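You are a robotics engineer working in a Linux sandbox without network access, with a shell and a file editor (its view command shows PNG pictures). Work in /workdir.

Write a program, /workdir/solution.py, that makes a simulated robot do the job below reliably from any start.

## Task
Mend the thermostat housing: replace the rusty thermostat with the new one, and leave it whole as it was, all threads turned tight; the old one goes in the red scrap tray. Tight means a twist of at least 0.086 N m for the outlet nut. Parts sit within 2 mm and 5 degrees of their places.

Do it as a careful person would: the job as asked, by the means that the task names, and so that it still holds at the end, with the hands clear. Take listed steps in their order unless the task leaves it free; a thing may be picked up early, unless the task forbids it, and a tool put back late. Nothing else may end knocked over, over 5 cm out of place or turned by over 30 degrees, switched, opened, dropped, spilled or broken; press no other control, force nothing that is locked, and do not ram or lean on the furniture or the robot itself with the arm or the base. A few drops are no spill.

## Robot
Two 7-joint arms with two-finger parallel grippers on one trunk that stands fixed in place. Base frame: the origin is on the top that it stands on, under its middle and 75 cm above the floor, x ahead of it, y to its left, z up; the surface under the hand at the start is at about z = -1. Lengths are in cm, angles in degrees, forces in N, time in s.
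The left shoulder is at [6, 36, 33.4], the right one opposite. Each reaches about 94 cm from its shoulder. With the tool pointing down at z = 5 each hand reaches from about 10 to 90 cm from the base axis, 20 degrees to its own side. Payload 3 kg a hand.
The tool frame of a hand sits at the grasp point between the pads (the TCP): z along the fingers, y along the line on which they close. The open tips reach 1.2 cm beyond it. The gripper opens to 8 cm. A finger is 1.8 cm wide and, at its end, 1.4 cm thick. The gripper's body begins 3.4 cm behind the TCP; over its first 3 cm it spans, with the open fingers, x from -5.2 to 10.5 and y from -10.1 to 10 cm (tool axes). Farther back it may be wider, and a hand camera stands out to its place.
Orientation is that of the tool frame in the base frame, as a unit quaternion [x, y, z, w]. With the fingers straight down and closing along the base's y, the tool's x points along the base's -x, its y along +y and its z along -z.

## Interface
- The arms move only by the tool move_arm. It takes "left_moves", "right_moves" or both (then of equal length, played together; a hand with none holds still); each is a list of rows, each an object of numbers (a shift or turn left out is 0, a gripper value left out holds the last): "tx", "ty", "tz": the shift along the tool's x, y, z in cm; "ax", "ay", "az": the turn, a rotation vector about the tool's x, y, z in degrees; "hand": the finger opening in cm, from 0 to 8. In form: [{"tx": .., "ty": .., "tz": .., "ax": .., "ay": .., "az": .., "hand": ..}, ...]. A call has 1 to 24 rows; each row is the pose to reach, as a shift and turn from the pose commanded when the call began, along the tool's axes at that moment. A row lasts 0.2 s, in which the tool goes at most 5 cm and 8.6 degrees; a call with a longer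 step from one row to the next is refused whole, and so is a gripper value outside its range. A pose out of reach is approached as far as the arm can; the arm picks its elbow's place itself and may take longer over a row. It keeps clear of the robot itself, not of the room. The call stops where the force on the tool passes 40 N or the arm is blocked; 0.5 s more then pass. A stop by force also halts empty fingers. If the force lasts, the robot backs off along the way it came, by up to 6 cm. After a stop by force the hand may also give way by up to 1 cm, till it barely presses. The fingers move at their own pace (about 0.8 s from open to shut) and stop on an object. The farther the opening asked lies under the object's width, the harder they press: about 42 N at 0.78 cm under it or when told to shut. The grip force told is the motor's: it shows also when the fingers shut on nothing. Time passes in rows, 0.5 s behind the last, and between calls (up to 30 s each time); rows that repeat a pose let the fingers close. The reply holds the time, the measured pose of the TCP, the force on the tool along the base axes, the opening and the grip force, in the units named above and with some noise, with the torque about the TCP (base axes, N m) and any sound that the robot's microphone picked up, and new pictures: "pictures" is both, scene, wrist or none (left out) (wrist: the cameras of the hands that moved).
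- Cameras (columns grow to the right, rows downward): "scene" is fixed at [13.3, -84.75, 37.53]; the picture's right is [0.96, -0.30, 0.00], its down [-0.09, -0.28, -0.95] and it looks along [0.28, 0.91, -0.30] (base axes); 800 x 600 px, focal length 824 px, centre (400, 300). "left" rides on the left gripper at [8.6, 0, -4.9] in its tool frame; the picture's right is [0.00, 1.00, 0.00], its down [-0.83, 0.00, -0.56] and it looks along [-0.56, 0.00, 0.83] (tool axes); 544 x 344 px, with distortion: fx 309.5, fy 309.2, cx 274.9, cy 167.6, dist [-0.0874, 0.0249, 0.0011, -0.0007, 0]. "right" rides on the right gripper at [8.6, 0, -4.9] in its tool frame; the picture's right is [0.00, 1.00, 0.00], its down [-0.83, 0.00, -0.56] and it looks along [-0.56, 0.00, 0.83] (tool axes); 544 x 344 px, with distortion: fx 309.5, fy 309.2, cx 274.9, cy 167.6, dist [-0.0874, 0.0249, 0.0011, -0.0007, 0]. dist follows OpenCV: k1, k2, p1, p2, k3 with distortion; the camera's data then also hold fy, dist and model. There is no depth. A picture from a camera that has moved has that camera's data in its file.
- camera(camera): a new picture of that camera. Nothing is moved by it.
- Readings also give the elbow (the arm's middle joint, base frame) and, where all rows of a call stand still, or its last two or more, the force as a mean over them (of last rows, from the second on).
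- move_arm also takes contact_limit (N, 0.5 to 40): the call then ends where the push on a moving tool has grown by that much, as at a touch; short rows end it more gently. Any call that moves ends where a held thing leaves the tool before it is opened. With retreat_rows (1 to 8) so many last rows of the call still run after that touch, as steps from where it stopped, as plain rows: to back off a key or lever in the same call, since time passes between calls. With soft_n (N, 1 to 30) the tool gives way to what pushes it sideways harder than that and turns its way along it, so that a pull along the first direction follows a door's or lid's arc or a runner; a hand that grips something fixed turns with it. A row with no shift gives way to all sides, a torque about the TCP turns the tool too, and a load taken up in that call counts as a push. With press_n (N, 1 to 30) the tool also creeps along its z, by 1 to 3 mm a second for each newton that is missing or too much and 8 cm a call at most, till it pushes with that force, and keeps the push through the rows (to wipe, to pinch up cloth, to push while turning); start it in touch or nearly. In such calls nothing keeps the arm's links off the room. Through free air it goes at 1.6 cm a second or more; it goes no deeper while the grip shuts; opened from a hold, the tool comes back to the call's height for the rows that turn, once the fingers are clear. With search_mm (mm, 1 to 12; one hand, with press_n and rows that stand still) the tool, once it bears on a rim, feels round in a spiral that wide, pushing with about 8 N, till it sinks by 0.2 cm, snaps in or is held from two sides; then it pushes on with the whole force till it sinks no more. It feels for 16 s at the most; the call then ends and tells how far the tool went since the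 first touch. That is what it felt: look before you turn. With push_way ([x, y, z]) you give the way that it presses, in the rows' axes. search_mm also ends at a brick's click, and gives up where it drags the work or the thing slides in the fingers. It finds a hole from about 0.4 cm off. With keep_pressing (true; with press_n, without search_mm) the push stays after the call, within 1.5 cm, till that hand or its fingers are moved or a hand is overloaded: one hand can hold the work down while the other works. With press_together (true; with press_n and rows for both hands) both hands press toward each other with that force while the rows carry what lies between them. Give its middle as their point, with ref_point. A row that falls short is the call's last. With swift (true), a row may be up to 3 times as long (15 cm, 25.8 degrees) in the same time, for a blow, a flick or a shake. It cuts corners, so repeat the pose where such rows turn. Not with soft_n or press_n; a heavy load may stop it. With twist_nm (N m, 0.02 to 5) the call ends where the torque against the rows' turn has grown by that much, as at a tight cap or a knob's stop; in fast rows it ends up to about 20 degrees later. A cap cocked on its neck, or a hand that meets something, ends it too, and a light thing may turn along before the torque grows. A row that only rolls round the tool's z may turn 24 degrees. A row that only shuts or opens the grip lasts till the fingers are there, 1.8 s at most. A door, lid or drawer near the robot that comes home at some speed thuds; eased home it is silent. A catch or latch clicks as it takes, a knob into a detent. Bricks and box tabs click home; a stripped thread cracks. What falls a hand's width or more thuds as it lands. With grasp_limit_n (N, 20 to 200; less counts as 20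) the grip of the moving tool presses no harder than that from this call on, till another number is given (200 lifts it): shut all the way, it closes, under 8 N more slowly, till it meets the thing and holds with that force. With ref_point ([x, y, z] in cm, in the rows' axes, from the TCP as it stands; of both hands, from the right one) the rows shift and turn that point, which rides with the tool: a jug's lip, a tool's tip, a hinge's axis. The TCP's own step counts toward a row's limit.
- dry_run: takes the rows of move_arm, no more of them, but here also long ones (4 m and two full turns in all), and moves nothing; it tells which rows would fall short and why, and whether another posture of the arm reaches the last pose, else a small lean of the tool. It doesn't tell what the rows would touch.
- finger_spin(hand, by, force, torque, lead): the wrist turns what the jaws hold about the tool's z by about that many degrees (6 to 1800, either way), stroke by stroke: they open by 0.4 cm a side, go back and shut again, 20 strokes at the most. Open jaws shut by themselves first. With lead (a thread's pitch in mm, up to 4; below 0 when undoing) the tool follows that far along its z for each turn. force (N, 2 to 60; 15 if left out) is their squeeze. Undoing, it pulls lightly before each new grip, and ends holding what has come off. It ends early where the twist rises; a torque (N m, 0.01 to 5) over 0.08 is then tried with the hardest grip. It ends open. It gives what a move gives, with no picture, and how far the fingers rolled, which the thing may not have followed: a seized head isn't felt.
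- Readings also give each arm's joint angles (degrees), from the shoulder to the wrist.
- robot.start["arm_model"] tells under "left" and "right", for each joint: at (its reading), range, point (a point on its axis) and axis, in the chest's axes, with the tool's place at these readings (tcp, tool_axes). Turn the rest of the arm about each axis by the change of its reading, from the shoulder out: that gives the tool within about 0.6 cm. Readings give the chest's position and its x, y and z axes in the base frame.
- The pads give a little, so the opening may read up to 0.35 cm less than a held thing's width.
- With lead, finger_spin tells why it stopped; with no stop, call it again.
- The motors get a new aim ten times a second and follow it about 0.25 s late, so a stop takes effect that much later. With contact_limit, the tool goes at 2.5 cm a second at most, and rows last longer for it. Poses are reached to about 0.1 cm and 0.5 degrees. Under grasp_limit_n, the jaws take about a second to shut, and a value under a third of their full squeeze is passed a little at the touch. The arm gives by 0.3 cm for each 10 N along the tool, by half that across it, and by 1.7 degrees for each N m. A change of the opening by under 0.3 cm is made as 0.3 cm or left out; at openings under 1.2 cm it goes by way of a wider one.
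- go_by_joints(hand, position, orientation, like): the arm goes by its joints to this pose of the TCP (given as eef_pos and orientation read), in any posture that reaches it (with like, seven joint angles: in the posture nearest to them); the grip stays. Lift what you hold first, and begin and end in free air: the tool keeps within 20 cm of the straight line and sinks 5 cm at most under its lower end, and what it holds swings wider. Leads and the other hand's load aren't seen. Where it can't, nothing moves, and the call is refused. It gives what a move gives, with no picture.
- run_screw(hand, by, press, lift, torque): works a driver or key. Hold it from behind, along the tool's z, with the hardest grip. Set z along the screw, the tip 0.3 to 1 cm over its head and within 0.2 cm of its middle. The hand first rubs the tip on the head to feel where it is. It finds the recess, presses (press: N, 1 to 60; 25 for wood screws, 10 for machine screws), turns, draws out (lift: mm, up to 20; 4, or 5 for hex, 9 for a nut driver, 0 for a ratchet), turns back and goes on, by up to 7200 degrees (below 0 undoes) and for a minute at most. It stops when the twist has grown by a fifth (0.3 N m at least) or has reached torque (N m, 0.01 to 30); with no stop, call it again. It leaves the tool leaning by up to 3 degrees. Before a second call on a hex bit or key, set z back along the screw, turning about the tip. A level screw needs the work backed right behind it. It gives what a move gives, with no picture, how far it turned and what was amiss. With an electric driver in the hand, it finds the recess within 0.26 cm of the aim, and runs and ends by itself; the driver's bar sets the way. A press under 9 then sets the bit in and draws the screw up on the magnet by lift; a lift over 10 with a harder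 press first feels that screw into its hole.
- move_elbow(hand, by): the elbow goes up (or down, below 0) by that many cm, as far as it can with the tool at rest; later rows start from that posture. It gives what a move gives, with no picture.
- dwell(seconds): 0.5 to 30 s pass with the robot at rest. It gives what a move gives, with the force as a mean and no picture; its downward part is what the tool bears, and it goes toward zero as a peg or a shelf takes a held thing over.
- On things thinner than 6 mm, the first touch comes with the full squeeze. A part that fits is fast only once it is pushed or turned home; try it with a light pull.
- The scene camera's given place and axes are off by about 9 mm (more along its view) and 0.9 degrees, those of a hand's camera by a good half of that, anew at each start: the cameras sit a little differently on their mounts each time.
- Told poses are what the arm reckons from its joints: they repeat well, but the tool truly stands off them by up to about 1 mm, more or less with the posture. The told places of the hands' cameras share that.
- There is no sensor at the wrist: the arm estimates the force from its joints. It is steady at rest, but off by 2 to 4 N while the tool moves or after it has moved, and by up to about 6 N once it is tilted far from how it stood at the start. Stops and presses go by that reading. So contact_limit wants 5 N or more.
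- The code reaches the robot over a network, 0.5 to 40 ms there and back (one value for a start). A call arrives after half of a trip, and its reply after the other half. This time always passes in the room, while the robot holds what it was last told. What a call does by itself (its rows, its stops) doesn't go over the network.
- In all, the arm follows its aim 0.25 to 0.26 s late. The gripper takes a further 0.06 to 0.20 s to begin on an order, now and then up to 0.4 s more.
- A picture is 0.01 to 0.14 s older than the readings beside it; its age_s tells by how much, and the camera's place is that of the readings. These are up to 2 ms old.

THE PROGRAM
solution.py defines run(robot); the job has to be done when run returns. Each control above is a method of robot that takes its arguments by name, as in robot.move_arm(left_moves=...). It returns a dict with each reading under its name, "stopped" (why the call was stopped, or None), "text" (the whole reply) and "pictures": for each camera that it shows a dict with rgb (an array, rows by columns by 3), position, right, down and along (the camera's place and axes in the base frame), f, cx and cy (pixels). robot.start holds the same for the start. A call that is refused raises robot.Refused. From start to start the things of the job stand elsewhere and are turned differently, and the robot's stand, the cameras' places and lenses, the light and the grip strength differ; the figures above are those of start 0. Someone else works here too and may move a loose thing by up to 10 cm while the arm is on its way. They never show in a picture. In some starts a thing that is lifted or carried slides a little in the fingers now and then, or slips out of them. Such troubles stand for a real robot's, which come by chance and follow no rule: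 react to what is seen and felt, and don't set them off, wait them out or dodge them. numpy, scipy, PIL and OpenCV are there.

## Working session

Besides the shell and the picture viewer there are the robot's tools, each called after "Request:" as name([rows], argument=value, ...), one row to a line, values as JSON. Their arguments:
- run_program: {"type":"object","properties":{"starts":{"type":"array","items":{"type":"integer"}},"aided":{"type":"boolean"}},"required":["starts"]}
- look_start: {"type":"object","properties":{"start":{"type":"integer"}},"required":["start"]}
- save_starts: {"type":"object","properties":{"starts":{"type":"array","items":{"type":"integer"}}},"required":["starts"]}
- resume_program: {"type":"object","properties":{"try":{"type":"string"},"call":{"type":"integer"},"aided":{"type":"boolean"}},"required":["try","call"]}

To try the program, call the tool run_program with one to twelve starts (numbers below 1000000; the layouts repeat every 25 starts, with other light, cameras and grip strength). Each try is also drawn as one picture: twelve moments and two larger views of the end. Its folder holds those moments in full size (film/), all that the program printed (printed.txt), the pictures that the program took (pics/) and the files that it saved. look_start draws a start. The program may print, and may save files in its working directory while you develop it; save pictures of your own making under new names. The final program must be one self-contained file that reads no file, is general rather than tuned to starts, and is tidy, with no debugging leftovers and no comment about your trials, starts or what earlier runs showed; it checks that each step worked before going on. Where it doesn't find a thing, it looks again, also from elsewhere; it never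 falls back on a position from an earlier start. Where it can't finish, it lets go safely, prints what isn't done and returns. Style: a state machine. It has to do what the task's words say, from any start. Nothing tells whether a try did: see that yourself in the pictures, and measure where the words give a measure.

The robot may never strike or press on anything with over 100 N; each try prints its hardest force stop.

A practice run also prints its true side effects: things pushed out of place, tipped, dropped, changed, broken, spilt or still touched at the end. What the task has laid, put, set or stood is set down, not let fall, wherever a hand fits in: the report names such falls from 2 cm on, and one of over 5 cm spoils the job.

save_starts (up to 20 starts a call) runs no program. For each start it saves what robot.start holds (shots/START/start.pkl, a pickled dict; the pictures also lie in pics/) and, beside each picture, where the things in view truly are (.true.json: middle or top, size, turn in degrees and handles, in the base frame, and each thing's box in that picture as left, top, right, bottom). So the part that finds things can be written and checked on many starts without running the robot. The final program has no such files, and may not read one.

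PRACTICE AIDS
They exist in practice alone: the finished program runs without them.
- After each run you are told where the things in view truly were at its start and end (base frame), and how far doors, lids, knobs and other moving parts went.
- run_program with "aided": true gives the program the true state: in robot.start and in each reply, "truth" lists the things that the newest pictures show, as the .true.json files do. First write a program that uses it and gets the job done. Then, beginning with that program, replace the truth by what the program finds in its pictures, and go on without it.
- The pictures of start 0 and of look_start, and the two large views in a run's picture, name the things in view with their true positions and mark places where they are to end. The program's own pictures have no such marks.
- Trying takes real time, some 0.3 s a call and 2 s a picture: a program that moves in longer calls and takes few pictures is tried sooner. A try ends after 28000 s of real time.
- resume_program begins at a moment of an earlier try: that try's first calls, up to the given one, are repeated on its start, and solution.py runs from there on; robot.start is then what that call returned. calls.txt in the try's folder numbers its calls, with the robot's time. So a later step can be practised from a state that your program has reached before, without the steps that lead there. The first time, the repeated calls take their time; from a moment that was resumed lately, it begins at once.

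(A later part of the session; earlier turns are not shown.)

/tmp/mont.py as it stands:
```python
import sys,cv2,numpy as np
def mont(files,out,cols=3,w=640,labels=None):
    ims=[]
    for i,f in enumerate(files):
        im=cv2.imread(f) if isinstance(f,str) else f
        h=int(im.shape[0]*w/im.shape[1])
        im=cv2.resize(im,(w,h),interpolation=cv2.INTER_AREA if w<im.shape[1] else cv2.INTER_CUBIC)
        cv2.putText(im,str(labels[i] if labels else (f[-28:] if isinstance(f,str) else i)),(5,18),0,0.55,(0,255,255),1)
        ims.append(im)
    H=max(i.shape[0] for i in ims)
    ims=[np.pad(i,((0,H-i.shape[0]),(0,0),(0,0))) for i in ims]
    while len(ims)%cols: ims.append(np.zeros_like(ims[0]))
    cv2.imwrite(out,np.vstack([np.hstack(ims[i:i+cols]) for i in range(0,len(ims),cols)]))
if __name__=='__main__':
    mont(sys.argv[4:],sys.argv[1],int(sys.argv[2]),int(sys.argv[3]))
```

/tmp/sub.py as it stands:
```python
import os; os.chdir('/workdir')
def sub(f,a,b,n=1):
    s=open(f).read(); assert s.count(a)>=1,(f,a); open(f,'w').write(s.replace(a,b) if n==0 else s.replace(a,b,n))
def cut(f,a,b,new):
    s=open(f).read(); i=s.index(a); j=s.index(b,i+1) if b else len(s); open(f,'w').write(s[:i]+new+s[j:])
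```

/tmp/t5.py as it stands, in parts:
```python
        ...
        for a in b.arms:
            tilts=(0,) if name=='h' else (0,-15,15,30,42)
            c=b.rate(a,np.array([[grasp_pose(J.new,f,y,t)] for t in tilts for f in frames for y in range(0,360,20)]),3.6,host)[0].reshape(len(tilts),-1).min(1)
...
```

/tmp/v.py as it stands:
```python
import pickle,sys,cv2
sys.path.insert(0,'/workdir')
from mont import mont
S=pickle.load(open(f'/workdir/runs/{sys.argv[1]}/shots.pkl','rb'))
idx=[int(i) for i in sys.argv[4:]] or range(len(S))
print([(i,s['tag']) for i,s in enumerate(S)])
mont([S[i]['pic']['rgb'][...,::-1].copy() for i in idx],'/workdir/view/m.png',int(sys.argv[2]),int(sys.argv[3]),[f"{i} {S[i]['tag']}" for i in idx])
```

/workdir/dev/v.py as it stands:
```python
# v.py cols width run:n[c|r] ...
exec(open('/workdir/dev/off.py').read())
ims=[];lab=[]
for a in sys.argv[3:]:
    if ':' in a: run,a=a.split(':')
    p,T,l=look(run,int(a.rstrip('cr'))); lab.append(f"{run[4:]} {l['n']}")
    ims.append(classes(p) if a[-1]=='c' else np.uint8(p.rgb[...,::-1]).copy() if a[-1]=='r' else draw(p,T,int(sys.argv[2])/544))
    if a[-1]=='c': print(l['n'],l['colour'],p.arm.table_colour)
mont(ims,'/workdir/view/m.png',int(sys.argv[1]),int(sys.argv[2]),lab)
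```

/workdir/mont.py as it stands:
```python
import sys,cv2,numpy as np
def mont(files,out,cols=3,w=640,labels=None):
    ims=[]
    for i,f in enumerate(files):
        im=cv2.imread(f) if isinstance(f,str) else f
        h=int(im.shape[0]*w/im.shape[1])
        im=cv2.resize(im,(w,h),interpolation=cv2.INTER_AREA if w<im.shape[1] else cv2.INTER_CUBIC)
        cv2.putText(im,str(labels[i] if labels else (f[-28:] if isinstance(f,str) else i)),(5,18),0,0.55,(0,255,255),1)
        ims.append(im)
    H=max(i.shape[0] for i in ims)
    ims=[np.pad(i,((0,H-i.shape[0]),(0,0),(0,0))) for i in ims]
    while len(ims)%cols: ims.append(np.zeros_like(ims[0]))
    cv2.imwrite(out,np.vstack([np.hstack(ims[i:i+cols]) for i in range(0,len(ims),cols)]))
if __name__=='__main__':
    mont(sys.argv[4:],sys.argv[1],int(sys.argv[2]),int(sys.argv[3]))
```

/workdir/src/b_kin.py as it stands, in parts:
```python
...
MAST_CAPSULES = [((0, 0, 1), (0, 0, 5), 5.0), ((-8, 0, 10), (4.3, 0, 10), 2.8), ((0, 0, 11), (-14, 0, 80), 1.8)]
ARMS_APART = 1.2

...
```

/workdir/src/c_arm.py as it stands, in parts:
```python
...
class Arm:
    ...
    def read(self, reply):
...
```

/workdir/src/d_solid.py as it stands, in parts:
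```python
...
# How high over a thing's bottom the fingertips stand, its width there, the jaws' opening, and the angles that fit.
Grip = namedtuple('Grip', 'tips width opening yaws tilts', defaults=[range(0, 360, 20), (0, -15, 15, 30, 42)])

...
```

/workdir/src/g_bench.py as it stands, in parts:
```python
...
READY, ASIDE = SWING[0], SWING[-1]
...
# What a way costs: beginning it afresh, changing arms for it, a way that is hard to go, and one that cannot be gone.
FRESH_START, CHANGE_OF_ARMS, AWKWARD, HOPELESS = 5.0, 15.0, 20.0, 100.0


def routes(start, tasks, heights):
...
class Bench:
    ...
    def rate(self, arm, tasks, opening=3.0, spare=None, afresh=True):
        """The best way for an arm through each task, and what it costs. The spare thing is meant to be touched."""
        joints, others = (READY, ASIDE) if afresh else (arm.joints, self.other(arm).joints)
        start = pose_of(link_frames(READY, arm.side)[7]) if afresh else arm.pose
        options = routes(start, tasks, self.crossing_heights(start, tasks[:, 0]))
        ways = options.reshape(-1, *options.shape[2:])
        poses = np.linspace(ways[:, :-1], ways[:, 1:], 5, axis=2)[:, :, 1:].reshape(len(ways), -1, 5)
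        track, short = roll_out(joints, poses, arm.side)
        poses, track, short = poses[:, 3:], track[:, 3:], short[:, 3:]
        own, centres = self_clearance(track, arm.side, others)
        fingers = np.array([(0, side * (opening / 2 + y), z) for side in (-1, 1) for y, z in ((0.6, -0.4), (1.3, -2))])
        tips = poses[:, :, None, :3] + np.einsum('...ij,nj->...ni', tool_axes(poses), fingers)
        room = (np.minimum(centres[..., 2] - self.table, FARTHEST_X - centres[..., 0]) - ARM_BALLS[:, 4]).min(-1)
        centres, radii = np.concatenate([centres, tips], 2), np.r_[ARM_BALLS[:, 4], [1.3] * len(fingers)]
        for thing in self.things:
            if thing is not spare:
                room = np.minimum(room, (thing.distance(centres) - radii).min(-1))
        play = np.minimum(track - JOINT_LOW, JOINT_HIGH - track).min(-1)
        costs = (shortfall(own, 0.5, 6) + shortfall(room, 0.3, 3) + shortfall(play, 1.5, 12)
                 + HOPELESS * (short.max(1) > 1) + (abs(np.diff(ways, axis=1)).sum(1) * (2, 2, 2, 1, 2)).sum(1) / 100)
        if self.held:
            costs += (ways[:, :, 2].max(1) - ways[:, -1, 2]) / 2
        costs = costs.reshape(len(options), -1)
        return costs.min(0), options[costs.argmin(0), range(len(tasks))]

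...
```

```bash
cd /workdir && sed -n 140,185p runs/034_start206/log.txt | cut -c1-170; echo; for d in runs/0{26,27,28,34}_*; do echo $d $(grep -c " grasp " $d/log.txt) slid $(grep -c SLID $d/log.txt) $(grep SLID $d/log.txt | awk '{print $4}' | tr '\n' ' '); done
```

```text
 328    658   grasp new thermostat 2.0 28.9 [ 0.01 -0.    4.35] F [-1.  -0.2  0.7]
 330    659   check_hold new thermostat 0.84 gap 2.0 fit [ 0.06 -0.02  4.3 ] [ 0.  -0.2 -0.2] hold [ 0.01 -0.    4.35]  err [-0.04 -0.03  0.05] -0.0 tilt 0
 333    666   approach right [25.84 13.1  13.57 43.63 -0.44] cost r12 r17 q [ 95.  17. -26. 132.  13.  34.  15.]
 334    666   check_hold new thermostat 0.91 gap 2.0 fit [ 0.01 -0.03  4.31] [ 0.1 -0.6  0.2] hold [ 0.01 -0.    4.35]  err [ 0.01  0.04 -0.  ] -0.2 tilt 0
 334    666   sees housing True 0.93 [25.87 13.16 -0.08] 43.72 err [0.01 0.01 0.12] -0.3 tilt 0
 336    668   check_hold new thermostat 0.59 gap 2.0 fit [ 0.02 -0.01  4.3 ] [ 0.1 -0.9 -0. ] hold [ 0.01 -0.    4.35]  err [-0.04  0.01  0.01] -0.2 tilt 0
 336    668   sees housing True 0.9 [25.83 13.12 -0.08] 43.65 err [-0.03 -0.02  0.12] -0.4 tilt 0
 338    670   settle [-0.01 -0.03 -0.09] [0.14 0.16] F [-0.7 -0.3  0.1]
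 339    672   go [-0.01  0.    0.1 ] F [ 0.5 -0.5  3.1] 2.0
 340    672   check_hold new thermostat 0.0 gap 2.0 fit [-0.27 -0.02  4.89] [-0.1 10.3  0. ] hold [ 0.01 -0.    4.35]  err [ 0.02  0.12 -0.02] -0.2 tilt 0
 344    675    sees housing True 0.94 [25.83 13.08 -0.08] 43.72 err [-0.03  0.03  0.12] -0.3 tilt 0
 344    675   sits new thermostat True 0.88 [-0.01 -0.02  0.02] 0.12 err [ 0.03  0.08 -0.  ] -0.3 tilt 0
 344    675  fit_outlet ========= cpu 43
 347    680   approach right [40.16 27.94 10.72 43.56  0.  ] cost l4 r2 r6 r1 r1 l2 l2 q [ 77.  49. -20.  81.  19.  54.   8.]
 348    680   sees outlet True 0.88 [40.09 27.92 -0.08] -136.58 err [-0.11 -0.04  0.02] -0.6 tilt 0
 350    682   sees outlet True 0.86 [40.08 27.93 -0.08] -136.55 err [-0.13 -0.03  0.02] -0.5 tilt 0
 354    684   settle [-0.04 -0.04 -0.03] [-0.02  0.49] F [-0.8  0.4  1.2]
 358    689   settle [-0.03  0.05 -0.03] [-0.02  0.49] F [ 0.7 -0.1  0.7]
 360    690   grasp outlet 3.26 29.0 [0.01 0.   4.74] F [-0.1 -0.1  0.7]
 362    691   check_hold outlet 0.81 gap 3.26 fit [0.01 0.03 4.8 ] [ 0.   0.  -0.1] hold [0.01 0.   4.74]  err [-0.09 -0.05  0.08] -0.5 tilt 0
 364    692      !! move_arm stopped in row 4 (right hand): the held thing left the tool; the commanded pose is now the measured one
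 364    692    TROUBLE in approach the right arm stopped: stopped in row 4 (right hand): the held thing left the tool; the commanded pose is now the measured one
FIT_OUTLET: the right arm stopped: stopped in row 4 (right hand): the held thing left the tool; the commanded pose is now the measured one
 364    692  recover ========= cpu 46
 367    696   approach right [40.03 28.06  8.22 43.43  0.6 ] cost r5 r4 q [ 77.  52. -19.  81.  19.  52.   9.]
 368    696    TROUBLE in check_hold the outlet has slipped out of the fingers
RECOVER: the outlet has slipped out of the fingers
 368    696  recover ========= cpu 47
 370    698  fit_outlet ========= cpu 47
 373    701   approach right [39.94 28.01  8.42 20.    0.  ] cost l4 r2 r0 r1 q [ 80.  52. -24.  82.  24.  52.  30.]
 374    701    spot outlet 0.75 [40.03 29.48 -0.08] -27.1 0.0 err [2.05 0.11 0.02] -0.1 tilt 0
 374    701   sees outlet True 0.89 [40.03 29.48 -0.08] -27.09 err [2.05 0.11 0.02] -0.1 tilt 0
 376    703   sees outlet True 0.87 [40.   29.52 -0.08] -27.22 err [2.02 0.15 0.02] -0.2 tilt 0
 377    703   settle [-0.03 -0.04  0.02] [0.11 0.11] F [-0.3 -0.1  0.2]
 380    707   settle [ 0.03 -0.01  0.03] [0.11 0.11] F [0.5 0.2 0.9]
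 382    708   grasp outlet 3.2 28.9 [0.04 0.   4.82] F [ 0.3 -0.2  1.6]
 384    709   check_hold outlet 0.89 gap 3.2 fit [-0.01  0.01  4.84] [ 0.  -0.2 -0.2] hold [0.04 0.   4.82]  err [ 2.01  0.12 -0.02] -1.2 tilt 0
 387    713   approach right [25.84 13.12 14.04 63.83  0.11] cost r5 r15 q [ 91.  16. -22. 131.  10.  35.  -3.]
 388    713   check_hold outlet 0.95 gap 3.2 fit [-0.04  0.    4.87] [ 0.  -0.2 -0.2] hold [0.04 0.   4.82]  err [0.54 1.96 0.05] -1.2 tilt 0
 388    713   sees housing True 0.91 [25.8  13.08 -0.08] 43.7 err [-0.06  0.04  0.12] -0.3 tilt 0
 390    714   check_hold outlet 0.94 gap 3.2 fit [-0.05 -0.01  4.88] [-0.  -0.3 -0.3] hold [0.04 0.   4.82] SLID err [ 0.54  2.05 -0.02] -1.0 tilt 0
 390    714   sees housing True 0.85 [25.83 13.13 -0.08] 43.84 err [-0.02  0.08  0.12] -0.2 tilt 0
 392    716   settle [0.04 0.   0.03] [ 0.15 -0.03] F [ 0.2 -0.1 -0.2]
 393    718   go [ 0.03  0.01 -0.  ] F [ 0.7 -0.8 -0.1] 3.2
 395    724   go [0.01 0.04 0.09] F [0.6 0.1 3. ] 3.2
 396    724   check_hold outlet 0.93 gap 3.2 fit [-0.04  0.    4.88] [ 0.1 -0.1 -0.2] hold [-0.05 -0.01  4.88]  err [ 0.54  2.04 -0.01] -1.0 tilt 0

runs/026_start3 4 slid 0
runs/027_start15 0 slid 0
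runs/028_start10 0 slid 0
runs/028_start15 0 slid 0
runs/028_start17 7 slid 1 rusty
runs/028_start18 13 slid 4 housing rusty rusty new
runs/028_start23 14 slid 4 outlet rusty new nut
runs/028_start5 10 slid 2 rusty new
runs/028_start6 10 slid 4 housing outlet rusty outlet
runs/028_start8 13 slid 3 nut rusty new
runs/034_start204 0 slid 0
runs/034_start205 28 slid 8 rusty new new new new new new new
runs/034_start206 13 slid 3 outlet nut housing
runs/034_start209 6 slid 2 rusty rusty
runs/034_start210 0 slid 0
runs/034_start211 4 slid 0
runs/034_start213 12 slid 2 housing housing
runs/034_start215 27 slid 22 nut rusty new new new new new new new new new new new new new new new new new new new new
runs/034_start216 13 slid 2 rusty new
runs/034_start217 12 slid 3 outlet rusty new
runs/034_start222 14 slid 3 rusty new housing
runs/034_start237 13 slid 4 rusty rusty new housing
```

```bash
cd /workdir && python dev/v.py 3 544 034_start211:81 86r 88r 98r 226r 231r 034_start206:362 366r 372r && cat runs/034_start211/calls.txt | sed -n 78,90p | cut -c1-200
```

```text
78 182.3 s move_arm
79 182.3 s camera
80 183.3 s move_arm
81 183.3 s camera
82 185.1 s dry_run
83 186.0 s move_arm
84 189.7 s move_arm
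85 191.5 s dry_run
86 192.2 s move_arm
87 195.2 s move_arm
88 195.2 s camera
89 196.2 s move_arm
90 197.5 s move_arm
```

View /workdir/view/m.png

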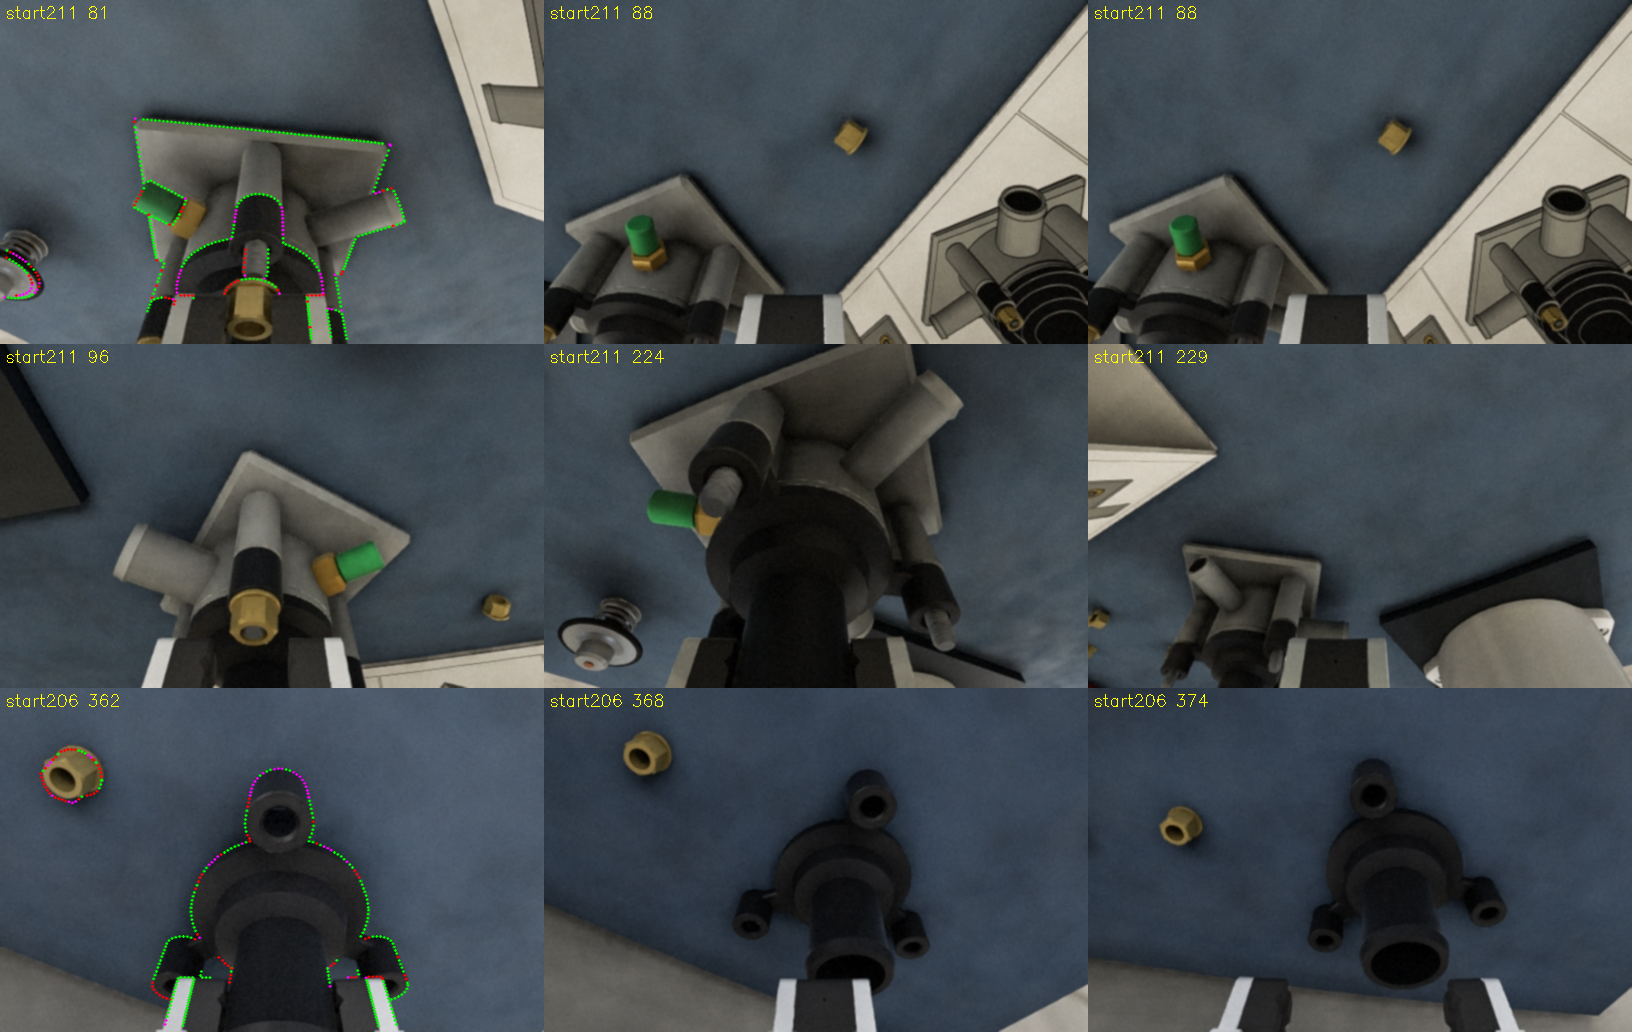

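```bash
cd /workdir && cat runs/034_start211/printed.txt | head -20; ls runs/034_start211; ls runs/034_start206 | grep -v ck; sed -n 25,60p runs/034_start211/log.txt | cut -c1-170
```

```text
UNDO_NUT: the left arm stopped: stopped in row 16 (left hand): the held thing left the tool; the commanded pose is now the measured one
RECOVER: the nut has slipped out of the fingers
UNDO_NUT: something stands where the nut was to go
REMOVE_OUTLET: the left arm stopped: stopped in row 7 (left hand): the held thing left the tool; the commanded pose is now the measured one
RECOVER: the outlet has slipped out of the fingers
SCRAP_OLD: the left arm stopped: stopped in row 2 (left hand): the force on the tool passed its limit at 40 N (the readings are from after the stop); the commanded pose is now the measured one
SCRAP_OLD: the left arm stopped: stopped in row 2 (left hand): the force on the tool passed its limit at 57 N (the readings are from after the stop); the commanded pose is now the measured one
SCRAP_OLD: the left arm stopped: stopped in row 2 (left hand): the force on the tool passed its limit at 40 N (the readings are from after the stop); the commanded pose is now the measured one
SCRAP_OLD: the left arm stopped: stopped in row 1 (left hand): the force on the tool passed its limit at 42 N (the readings are from after the stop); the commanded pose is now the measured one
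SCRAP_OLD: the left arm stopped: stopped in row 2 (left hand): the force on the tool passed its limit at 61 N (the readings are from after the stop); the commanded pose is now the measured one
SCRAP_OLD: the left arm stopped: stopped in row 2 (left hand): the force on the tool passed its limit at 40 N (the readings are from after the stop); the commanded pose is now the measured one
SCRAP_OLD: the left arm stopped: stopped in row 1 (left hand): the force on the tool passed its limit at 43 N (the readings are from after the stop); the commanded pose is now the measured one
Not done: scrap old, fit new, fit outlet, fit nut, tighten nut, put back, inspect
calls.txt
ck0.pkl
ck14.pkl
ck140.pkl
ck151.pkl
ck210.pkl
ck225.pkl
ck229.pkl
ck231.pkl
ck236.pkl
ck238.pkl
ck243.pkl
ck245.pkl
ck250.pkl
ck252.pkl
ck267.pkl
ck269.pkl
ck274.pkl
ck276.pkl
ck281.pkl
ck283.pkl
ck298.pkl
ck33.pkl
ck84.pkl
ck88.pkl
ck90.pkl
film
film.png
log.txt
looks.pkl
pics
printed.txt
solution.py
calls.txt
film
film.png
log.txt
looks.pkl
pics
printed.txt
solution.py
  52     68   wrench_nut 30 0.0 err [0.09 0.06 0.08] -29.5 tilt 0 hyaw [-42.0]
  57     94   sees housing True 0.89 [ 22.43 -17.92  -0.87] 48.84 err [0.04 0.03 0.13] 0.8 tilt 0
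  62    120   sees housing True 0.91 [ 22.48 -17.87  -0.87] 49.53 err [ 0.1  -0.03  0.13] 0.5 tilt 0
  67    148   sees housing True 0.87 [ 22.58 -17.84  -0.87] 50.05 err [0.11 0.01 0.13] 0.1 tilt 0
  72    175   sees housing True 0.89 [ 22.54 -17.95  -0.87] 50.09 err [ 0.07 -0.01  0.13] 0.1 tilt 0
  76    180   go [-0.01  0.01  0.03] F [0.8 1.  0.6] 1.22
  77    182   go [-0.01  0.    0.  ] F [0.1 0.3 2. ] 1.22
  79    182   grasp nut 1.22 42.9 [ 0.1  -0.    1.53] F [0.2 0.3 2.3]
  81    183   check_hold nut 0.96 gap 1.22 fit [0.1  0.   1.57] [ 0. -0. -0.] hold [ 0.1  -0.    1.53]  err [0.   0.02 0.08] 1.1 tilt 0
  84    190      !! move_arm head pan, tilt: [7.5, 69.5] | heard: thud | stopped in row 16 (left hand): the held thing left the tool; the commanded pose is now the measur
  84    190    TROUBLE in approach the left arm stopped: stopped in row 16 (left hand): the held thing left the tool; the commanded pose is now the measured one
UNDO_NUT: the left arm stopped: stopped in row 16 (left hand): the held thing left the tool; the commanded pose is now the measured one
  84    190  recover ========= cpu 12
  87    195   approach left [ 27.05  -4.08  10.33 -63.54  -0.09] cost l11 l23 l11 l23 q [ 55.  10.   7. 146.  -3.  23.   1.]
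  88    195    TROUBLE in check_hold the nut has slipped out of the fingers
RECOVER: the nut has slipped out of the fingers
  88    195  recover ========= cpu 14
  90    198  undo_nut ========= cpu 14
  93    201   approach left [ 17.62 -17.09  12.83  -9.91   0.  ] cost l3 r129 l6 l7 r229 q [ 71.  18.   7. 129.  -4.  34.  70.]
  94    201   sees housing True 0.93 [ 22.45 -17.95  -0.87] 50.11 err [-0.03 -0.01  0.13] 0.1 tilt 0
  96    202   sees housing True 0.93 [ 22.51 -17.93  -0.87] 50.22 err [0.04 0.01 0.13] 0.2 tilt 0
  97    203   settle [-0.04 -0.01  0.05] [-0.2   0.23] F [ 1.3 -0.2  2.3]
  99    205   settle [-0.01  0.    0.02] [-0.2   0.23] F [1.  0.6 2.5]
 102    209    go [0.   0.   0.57] F [-0.3  6.8 16.7] 1.25
 105    212    go [ 0.   -0.02  0.15] F [2.4 3.4 7.4] 1.25
 107    215   wrench_nut 30 0.0 err [-0.01 -0.    0.07] 29.8 tilt 0 hyaw [-40.0]
 112    242   sees housing True 0.96 [ 22.57 -17.93  -0.87] 50.61 err [0.1  0.01 0.13] 0.6 tilt 0
 117    267   sees housing True 0.94 [ 22.53 -17.91  -0.87] 50.63 err [0.07 0.03 0.13] 0.6 tilt 0
 122    295   sees housing True 0.95 [ 22.47 -17.89  -0.87] 50.78 err [0.   0.05 0.13] 0.8 tilt 0
 127    321   sees housing True 0.95 [ 22.46 -17.87  -0.87] 50.62 err [-0.01  0.07  0.13] 0.6 tilt 0
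 131    326   go [ 0.06  0.01 -0.01] F [ 1.3 -1.3  1.4] 1.22
 132    327   go [ 0.04 -0.01 -0.04] F [ 1.6 -1.   2. ] 1.22
 134    328   grasp nut 1.22 43.4 [0.01 0.   1.51] F [ 1.6 -0.6  2. ]
 136    329   check_hold nut 0.97 gap 1.22 fit [0.01 0.   1.53] [-0.  0. -0.] hold [0.01 0.   1.51]  err [ 0.05 -0.01  0.01] 0.6 tilt 0
 139    334   approach left [31.01 -0.   12.84 -1.83 -0.11] cost l14 l27 q [ 59.   4.  -4. 149.   0.  26.  53.]
 140    334   check_hold nut 1.0 gap 1.22 fit [0.01 0.   1.53] [ 0. -0.  0.] hold [0.01 0.   1.51]  err [ 0.02 -0.04  0.06] 0.6 tilt 0
```

```bash
cd /workdir && for s in 205 215 209; do echo == $s; grep -n "fit_new ====" runs/034_start$s/log.txt | head -1; awk '/fit_new ====/{f=1} f' runs/034_start$s/log.txt | grep "approach\|take_up\|TROUBLE\|dry" | head -9 | cut -c1-190; grep -m4 "spot" runs/034_start$s/log.txt | cut -c1-100; done
```

```text
== 205
137: 316    645  fit_new ========= cpu 46
 316    645    take_up right
 322    658   approach right [ 10.3  -10.17  10.06   0.94  42.  ] cost r17 r1 r6 l3 l2 r11 q [ 57.  -2.   5. 165.  49.  52.  19.]
 335    670   approach right [ 17.96 -13.     5.46  -0.62  40.28] cost l18 r29 r2 r19 q [ 53.  10.  -4. 160.  42.  48.  10.]
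 346    681   approach right [ 18.02 -12.95   5.86  19.52  30.  ] cost r0 r1 r2 l1 l2 q [ 57.   6.  -1. 162.  28.  40.  11.]
 360    693   approach right [ 20.93 -11.99   6.05  19.88  28.31] cost l18 r28 r1 r19 q [ 55.   7.  -2. 160.  24.  40.  11.]
 371    704   approach right [ 21.09 -11.95   5.86  19.59  30.  ] cost r0 r1 r2 l1 l2 q [ 54.   8.  -2. 158.  24.  42.  10.]
 386    717   approach right [ 20.85 -12.03   6.14  19.46  28.15] cost l18 r28 r1 r19 q [ 58.   7.  -4. 160.  25.  40.  10.]
 394    723   TROUBLE in fit_new no grip gets the new thermostat to the housing
 399    730   approach right [ 21.06 -11.92   5.86  19.31  30.  ] cost r0 r1 r2 l1 l2 q [ 56.   8.  -4. 158.  25.  42.  10.]
  14     16   spot housing 0.42 [18.81 12.08 -0.88] -63.72 0.0 err [ 0.04 -0.14 -0.08] 0.3 tilt 0
  14     16   spot scrap tray 0.7 [29.24 39.42 -1.1 ] 75.42 0.0 err [ 0.14 -0.18 -0.4 ] -89.6 tilt 0
  14     16   spot leaflet 0.5 [35.54 -0.93 -0.61] -17.23 0.0 err [0.26 0.41 0.14] -0.2 tilt 0
  14     16   spot new thermostat 0.44 [ 10.3  -10.17  -0.91] 0.94 0.0 err [ 0.   -0.07 -0.13] -0.1 
== 215
126: 289    614  fit_new ========= cpu 40
 289    614    take_up right
 302    646   approach right [ 24.8  -45.9   10.51 -21.55  42.  ] cost l29 l1 l25 r11 r2 l5 q [ 10.  -1. -36. 161.  -4.  62.  -1.]
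 305    651    approach right [ 21.42 -65.05  31.71  80.     0.  ] cost r15 r142 l230 q [   1.  -67.  -52.  153.  -47.   85. -100.]
 310    656    approach right [ 29.82 -57.93  23.71 115.     0.  ] cost r0 r2 l105 q [  18.  -63.  -62.  160.  -56.   74. -115.]
 315    661    approach right [ 37.23 -46.35  23.71 180.     0.  ] cost r1 r2 l1 q [  44.  -65.  -64.  160.  -57.   75. -154.]
 317    661    take_up right
 324    676   approach right [ 24.36 -46.15  10.51 -21.41  42.  ] cost r17 r10 l116 r7 q [ 10.  -1. -37. 162.  -5.  62.  -1.]
 340    697   approach right [ 23.02  20.    13.6  -19.98  42.38] cost l23 r18 r17 r21 q [ 62.  28.   1. 113.  51.  58.  47.]
 351    712   approach right [23.13 20.08  8.21 20.65  0.  ] cost r1 r2 r1 l5 l1 q [ 84.  29. -10. 119.  10.  32.  46.]
  14     16   spot housing 0.29 [  9.36 -19.3   -1.43] 22.77 0.0 err [-0.46  0.16 -1.13] -0.2 tilt 0
  14     16   spot scrap tray 0.54 [21.17  7.02 -0.83] 78.21 0.0 
  14     16   spot leaflet 0.36 [ 34.47 -21.31  -1.17] -4.66 0.0 err [ 0.09  0.21 -0.92] 0.3 tilt 0
  14     16   spot new thermostat 0.5 [ 24.8  -45.9   -0.37] -1.55 0.0 err [ 0.4   0.3  -0.09] 0.5 t
== 209
125: 286    590  fit_new ========= cpu 32
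 287    590    dry: left hand would fall short: row 6 (row 6: the arm would meet the robot's body; short by 5.6 cm and 0.0 degrees; no clear posture reaches the last pose from here
 288    590    dry: left hand would fall short: row 6 (row 6: the arm would meet the robot's body; short by 5.6 cm and 0.0 degrees; no clear posture reaches the last pose from here
 289    590    dry: left hand would fall short: row 5, 6 (row 5: the arm would meet the robot's body; short by 1.2 cm and 2.0 degrees; no clear posture reaches the last pose from h
 290    590    dry: left hand would fall short: row 5, 6 (row 5: the arm would meet the robot's body; short by 4.5 cm and 13.0 degrees; no clear posture reaches the last pose from 
 291    590    dry: left hand would fall short: row 5, 6 (row 5: the arm would meet the robot's body; short by 3.1 cm and 10.0 degrees; no clear posture reaches the last pose from 
 292    590    dry: left hand would fall short: row 6 (row 6: the arm would meet the robot's body; short by 4.1 cm and 0.0 degrees; no clear posture reaches the last pose from here
 293    590    dry: left hand would fall short: row 6 (row 6: the arm would meet the robot's body; short by 1.0 cm and 0.0 degrees; no clear posture reaches the last pose from here
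 294    590    dry: left hand would fall short: row 6 (row 6: the arm would meet the robot's body; short by 0.9 cm and 0.0 degrees; no clear posture reaches the last pose from here
 295    590    dry: left hand would fall short: row 6 (row 6: the arm would meet the robot's body; short by 5.6 cm and 0.0 degrees; no clear posture reaches the last pose from here
  14     18   spot housing 0.3 [ 22.36 -10.75  -0.75] -8.0 0.0 err [-0.22  0.41 -0.35] 1.0 tilt 0
  14     18   spot scrap tray 0.39 [24.63 16.74 -0.7 ] 80.36 0.0 
  14     18   spot leaflet 0.29 [ 38.49 -13.42   0.06] -0.9 0.0 err [-0.36  0.03  0.41] 0.1 tilt 0
  14     18   spot new thermostat 0.54 [  9.34 -22.65  -0.54] 0.28 0.0 err [-0.16 -0.15 -0.16] 0.3 t
```

```bash
cd /workdir && cat > /tmp/e.py <<'E'
exec(open('/tmp/sub.py').read())
sub('src/b_kin.py','ARMS_APART = 1.2','ARMS_APART = 2.5')
sub('src/d_solid.py','(0, -15, 15, 30, 42)','(0, -15, 15, -28, 30, 42, 52)')
sub('src/g_bench.py','''        joints, others = (READY, ASIDE) if afresh''','''        if len(tasks) > BATCH:
            halves = [self.rate(arm, half, opening, spare, afresh) for half in np.array_split(tasks, 2)]
            return [np.concatenate(results) for results in zip(*halves)]
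        joints, others = (READY, ASIDE) if afresh''')
sub('src/g_bench.py','''FRESH_START, CHANGE_OF_ARMS, AWKWARD, HOPELESS = 5.0, 15.0, 20.0, 100.0
''','''FRESH_START, CHANGE_OF_ARMS, AWKWARD, HOPELESS = 5.0, 15.0, 20.0, 100.0
BATCH = 64
''')
E
python /tmp/e.py; export OMP_NUM_THREADS=1 OPENBLAS_NUM_THREADS=1; sed -i 's/(0,-15,15,30,42)/(0,-15,15,-28,30,42,52)/' /tmp/t5.py; time python /tmp/t5.py
```

```text
0   nuts   12 | new l -  3 10  4  9  4  3 r -  -  -  -  -  4  3 | tray l28 11  3  4  2  2  3 r 2  2  1  3  2  2  2 | h l 1 r 7
1   nuts    8 | new l 2  2  2  2  2  3  6 r -  6  5  3  2  3  4 | tray l -  -  -  - 20  3  2 r 4  2  5  3  3  3  3 | h l 1 r -
2   nuts    7 | new l - 12 23 10 21  7  3 r -  -  -  -  -  8  4 | tray l -  4  2  3  2  2  2 r 1  2  1  2  2  2  2 | h l 1 r -
3   nuts  146 | new l 5  2  3  3  2  2  2 r19  2  5  2  3  2  2 | tray l -  -  - 20 17  3  3 r - 22 22 13 19  4  3 | h l - r 5
4   nuts  135 | new l -  - 21 20 16  8 10 r -  -  - 15 12  3  3 | tray l28  4  2  3  2  4  6 r 2  2  1  2  2  4  7 | h l 3 r -
5   nuts   10 | new l -  4  8  3  4  3  3 r - 32 30 25 18  6  3 | tray l -  -  -  7  5  3  3 r -  - 19 14 10  3  3 | h l - r 1
6   nuts  165 | new l 1  2  1  4  2  3 10 r16  3  1  5  2  3  4 | tray l - 28 24 15 11  3  3 r10  3  3  3  2  2  3 | h l - r -
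57  nuts  125 | new l -  -  -  -  -  -  - r -  -  - 26 16  -  - | tray l - 12  9  8  8  9 10 r -  -  - 32 22 17 20 | h l - r 1
8   nuts   15 | new l - 18  - 12 22 16 11 r -  -  -  -  -  -  6 | tray l -  -  -  6  3  2  2 r 1  2  2  2  2  2  3 | h l 1 r 2
9   nuts    3 | new l -  -  -  -  - 27 33 r -  -  -  -  -  - 29 | tray l -  6  4  3  2  2  2 r 1  2  1  2  2  2  2 | h l 1 r -
10  nuts  174 | new l14  5  5  3  3  2  2 r22  5  7  3  3  2  2 | tray l -  -  -  -  - 11  3 r -  -  -  -  - 18  7 | h l - r 6
11  nuts   12 | new l - 15  9 25  8 16 26 r -  -  -  -  - 28 29 | tray l -  -  -  5  2  2  2 r 1  2  2  2  2  2  2 | h l 1 r -
37  nuts  172 | new l19  8  9  4  6  4  3 r - 18 18  6  7  4  3 | tray l -  -  -  -  -  4  3 r -  -  -  -  - 12  3 | h l - r11
13  nuts  126 | new l -  -  -  -  - 32 48 r - 19 16 28 18 22 33 | tray l17  4  3  3  3  3  3 r - 29 24 15 11  5  3 | h l - r 2
38  nuts  152 | new l 1  2  1  2  2  2  4 r20  3  2  4  2  2  2 | tray l -  4  3  3  2  2  2 r 1  2  1  2  2  2  2 | h l 4 r -
14  nuts  150 | new l 1  2  1  2  2  2  4 r 7  2  1  2  2  2  2 | tray l -  -  - 18 12  2  2 r10  2  7  2  4  3  3 | h l 2 r -
15  nuts  168 | new l -  -  -  -  -  -  - r -  -  -  -  - 10 25 | tray l12  2  1  2  2  2  2 r 1  2  1  2  1  2  2 | h l13 r -
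16  nuts   12 | new l - 20  - 17  - 22 14 r -  -  -  -  -  - 12 | tray l14  2  1  2  2  2  2 r 1  2  1  2  2  2  2 | h l 1 r -
17  nuts  130 | new l19 11 19  6 12  8  6 r -  -  -  -  - 16  3 | tray l -  -  - 16 12  2  2 r12  3  6  3  5  3  3 | h l - r 3
18  nuts  169 | new l18  2  1  2  2  2  2 r 1  2  1  2  2  2  3 | tray l -  -  - 23 12  3  2 r 2  2  2  3  3  3  3 | h l 6 r -
19  nuts   23 | new l 1  2  1  2  1  2  2 r14  2  1  2  2  2  2 | tray l -  -  - 11  9  3  2 r - 20 16 12 15  3  3 | h l - r 1
20  nuts   10 | new l 4  2  4  5  5  5  4 r -  -  - 17 12  8  5 | tray l -  -  -  7  4  2  2 r 1  2  2  2  2  2  3 | h l 1 r 4
21  nuts    3 | new l - 19 17 19 14 17 19 r -  -  -  - 28 21 30 | tray l -  -  -  6  3  2  2 r 1  2  2  2  2  2  3 | h l 1 r13
22  nuts  129 | new l -  -  -  -  -  -  7 r -  -  -  -  - 16  4 | tray l - 23 24  7  4  2  2 r 2  2  2  2  2  2  3 | h l 2 r -
23  nuts  134 | new l -  -  -  -  - 30 27 r -  -  -  -  - 11 18 | tray l - 11  7 14 14 14 14 r -  -  - 29 23 35 20 | h l - r 4
24  nuts    5 | new l - 14  -  9 20 14  9 r -  -  -  -  - 23  5 | tray l -  -  -  - 22  3  2 r12  2  6  3  5  3  3 | h l 1 r 2
real	2m22.103s
user	2m20.286s
sys	0m1.545s
```

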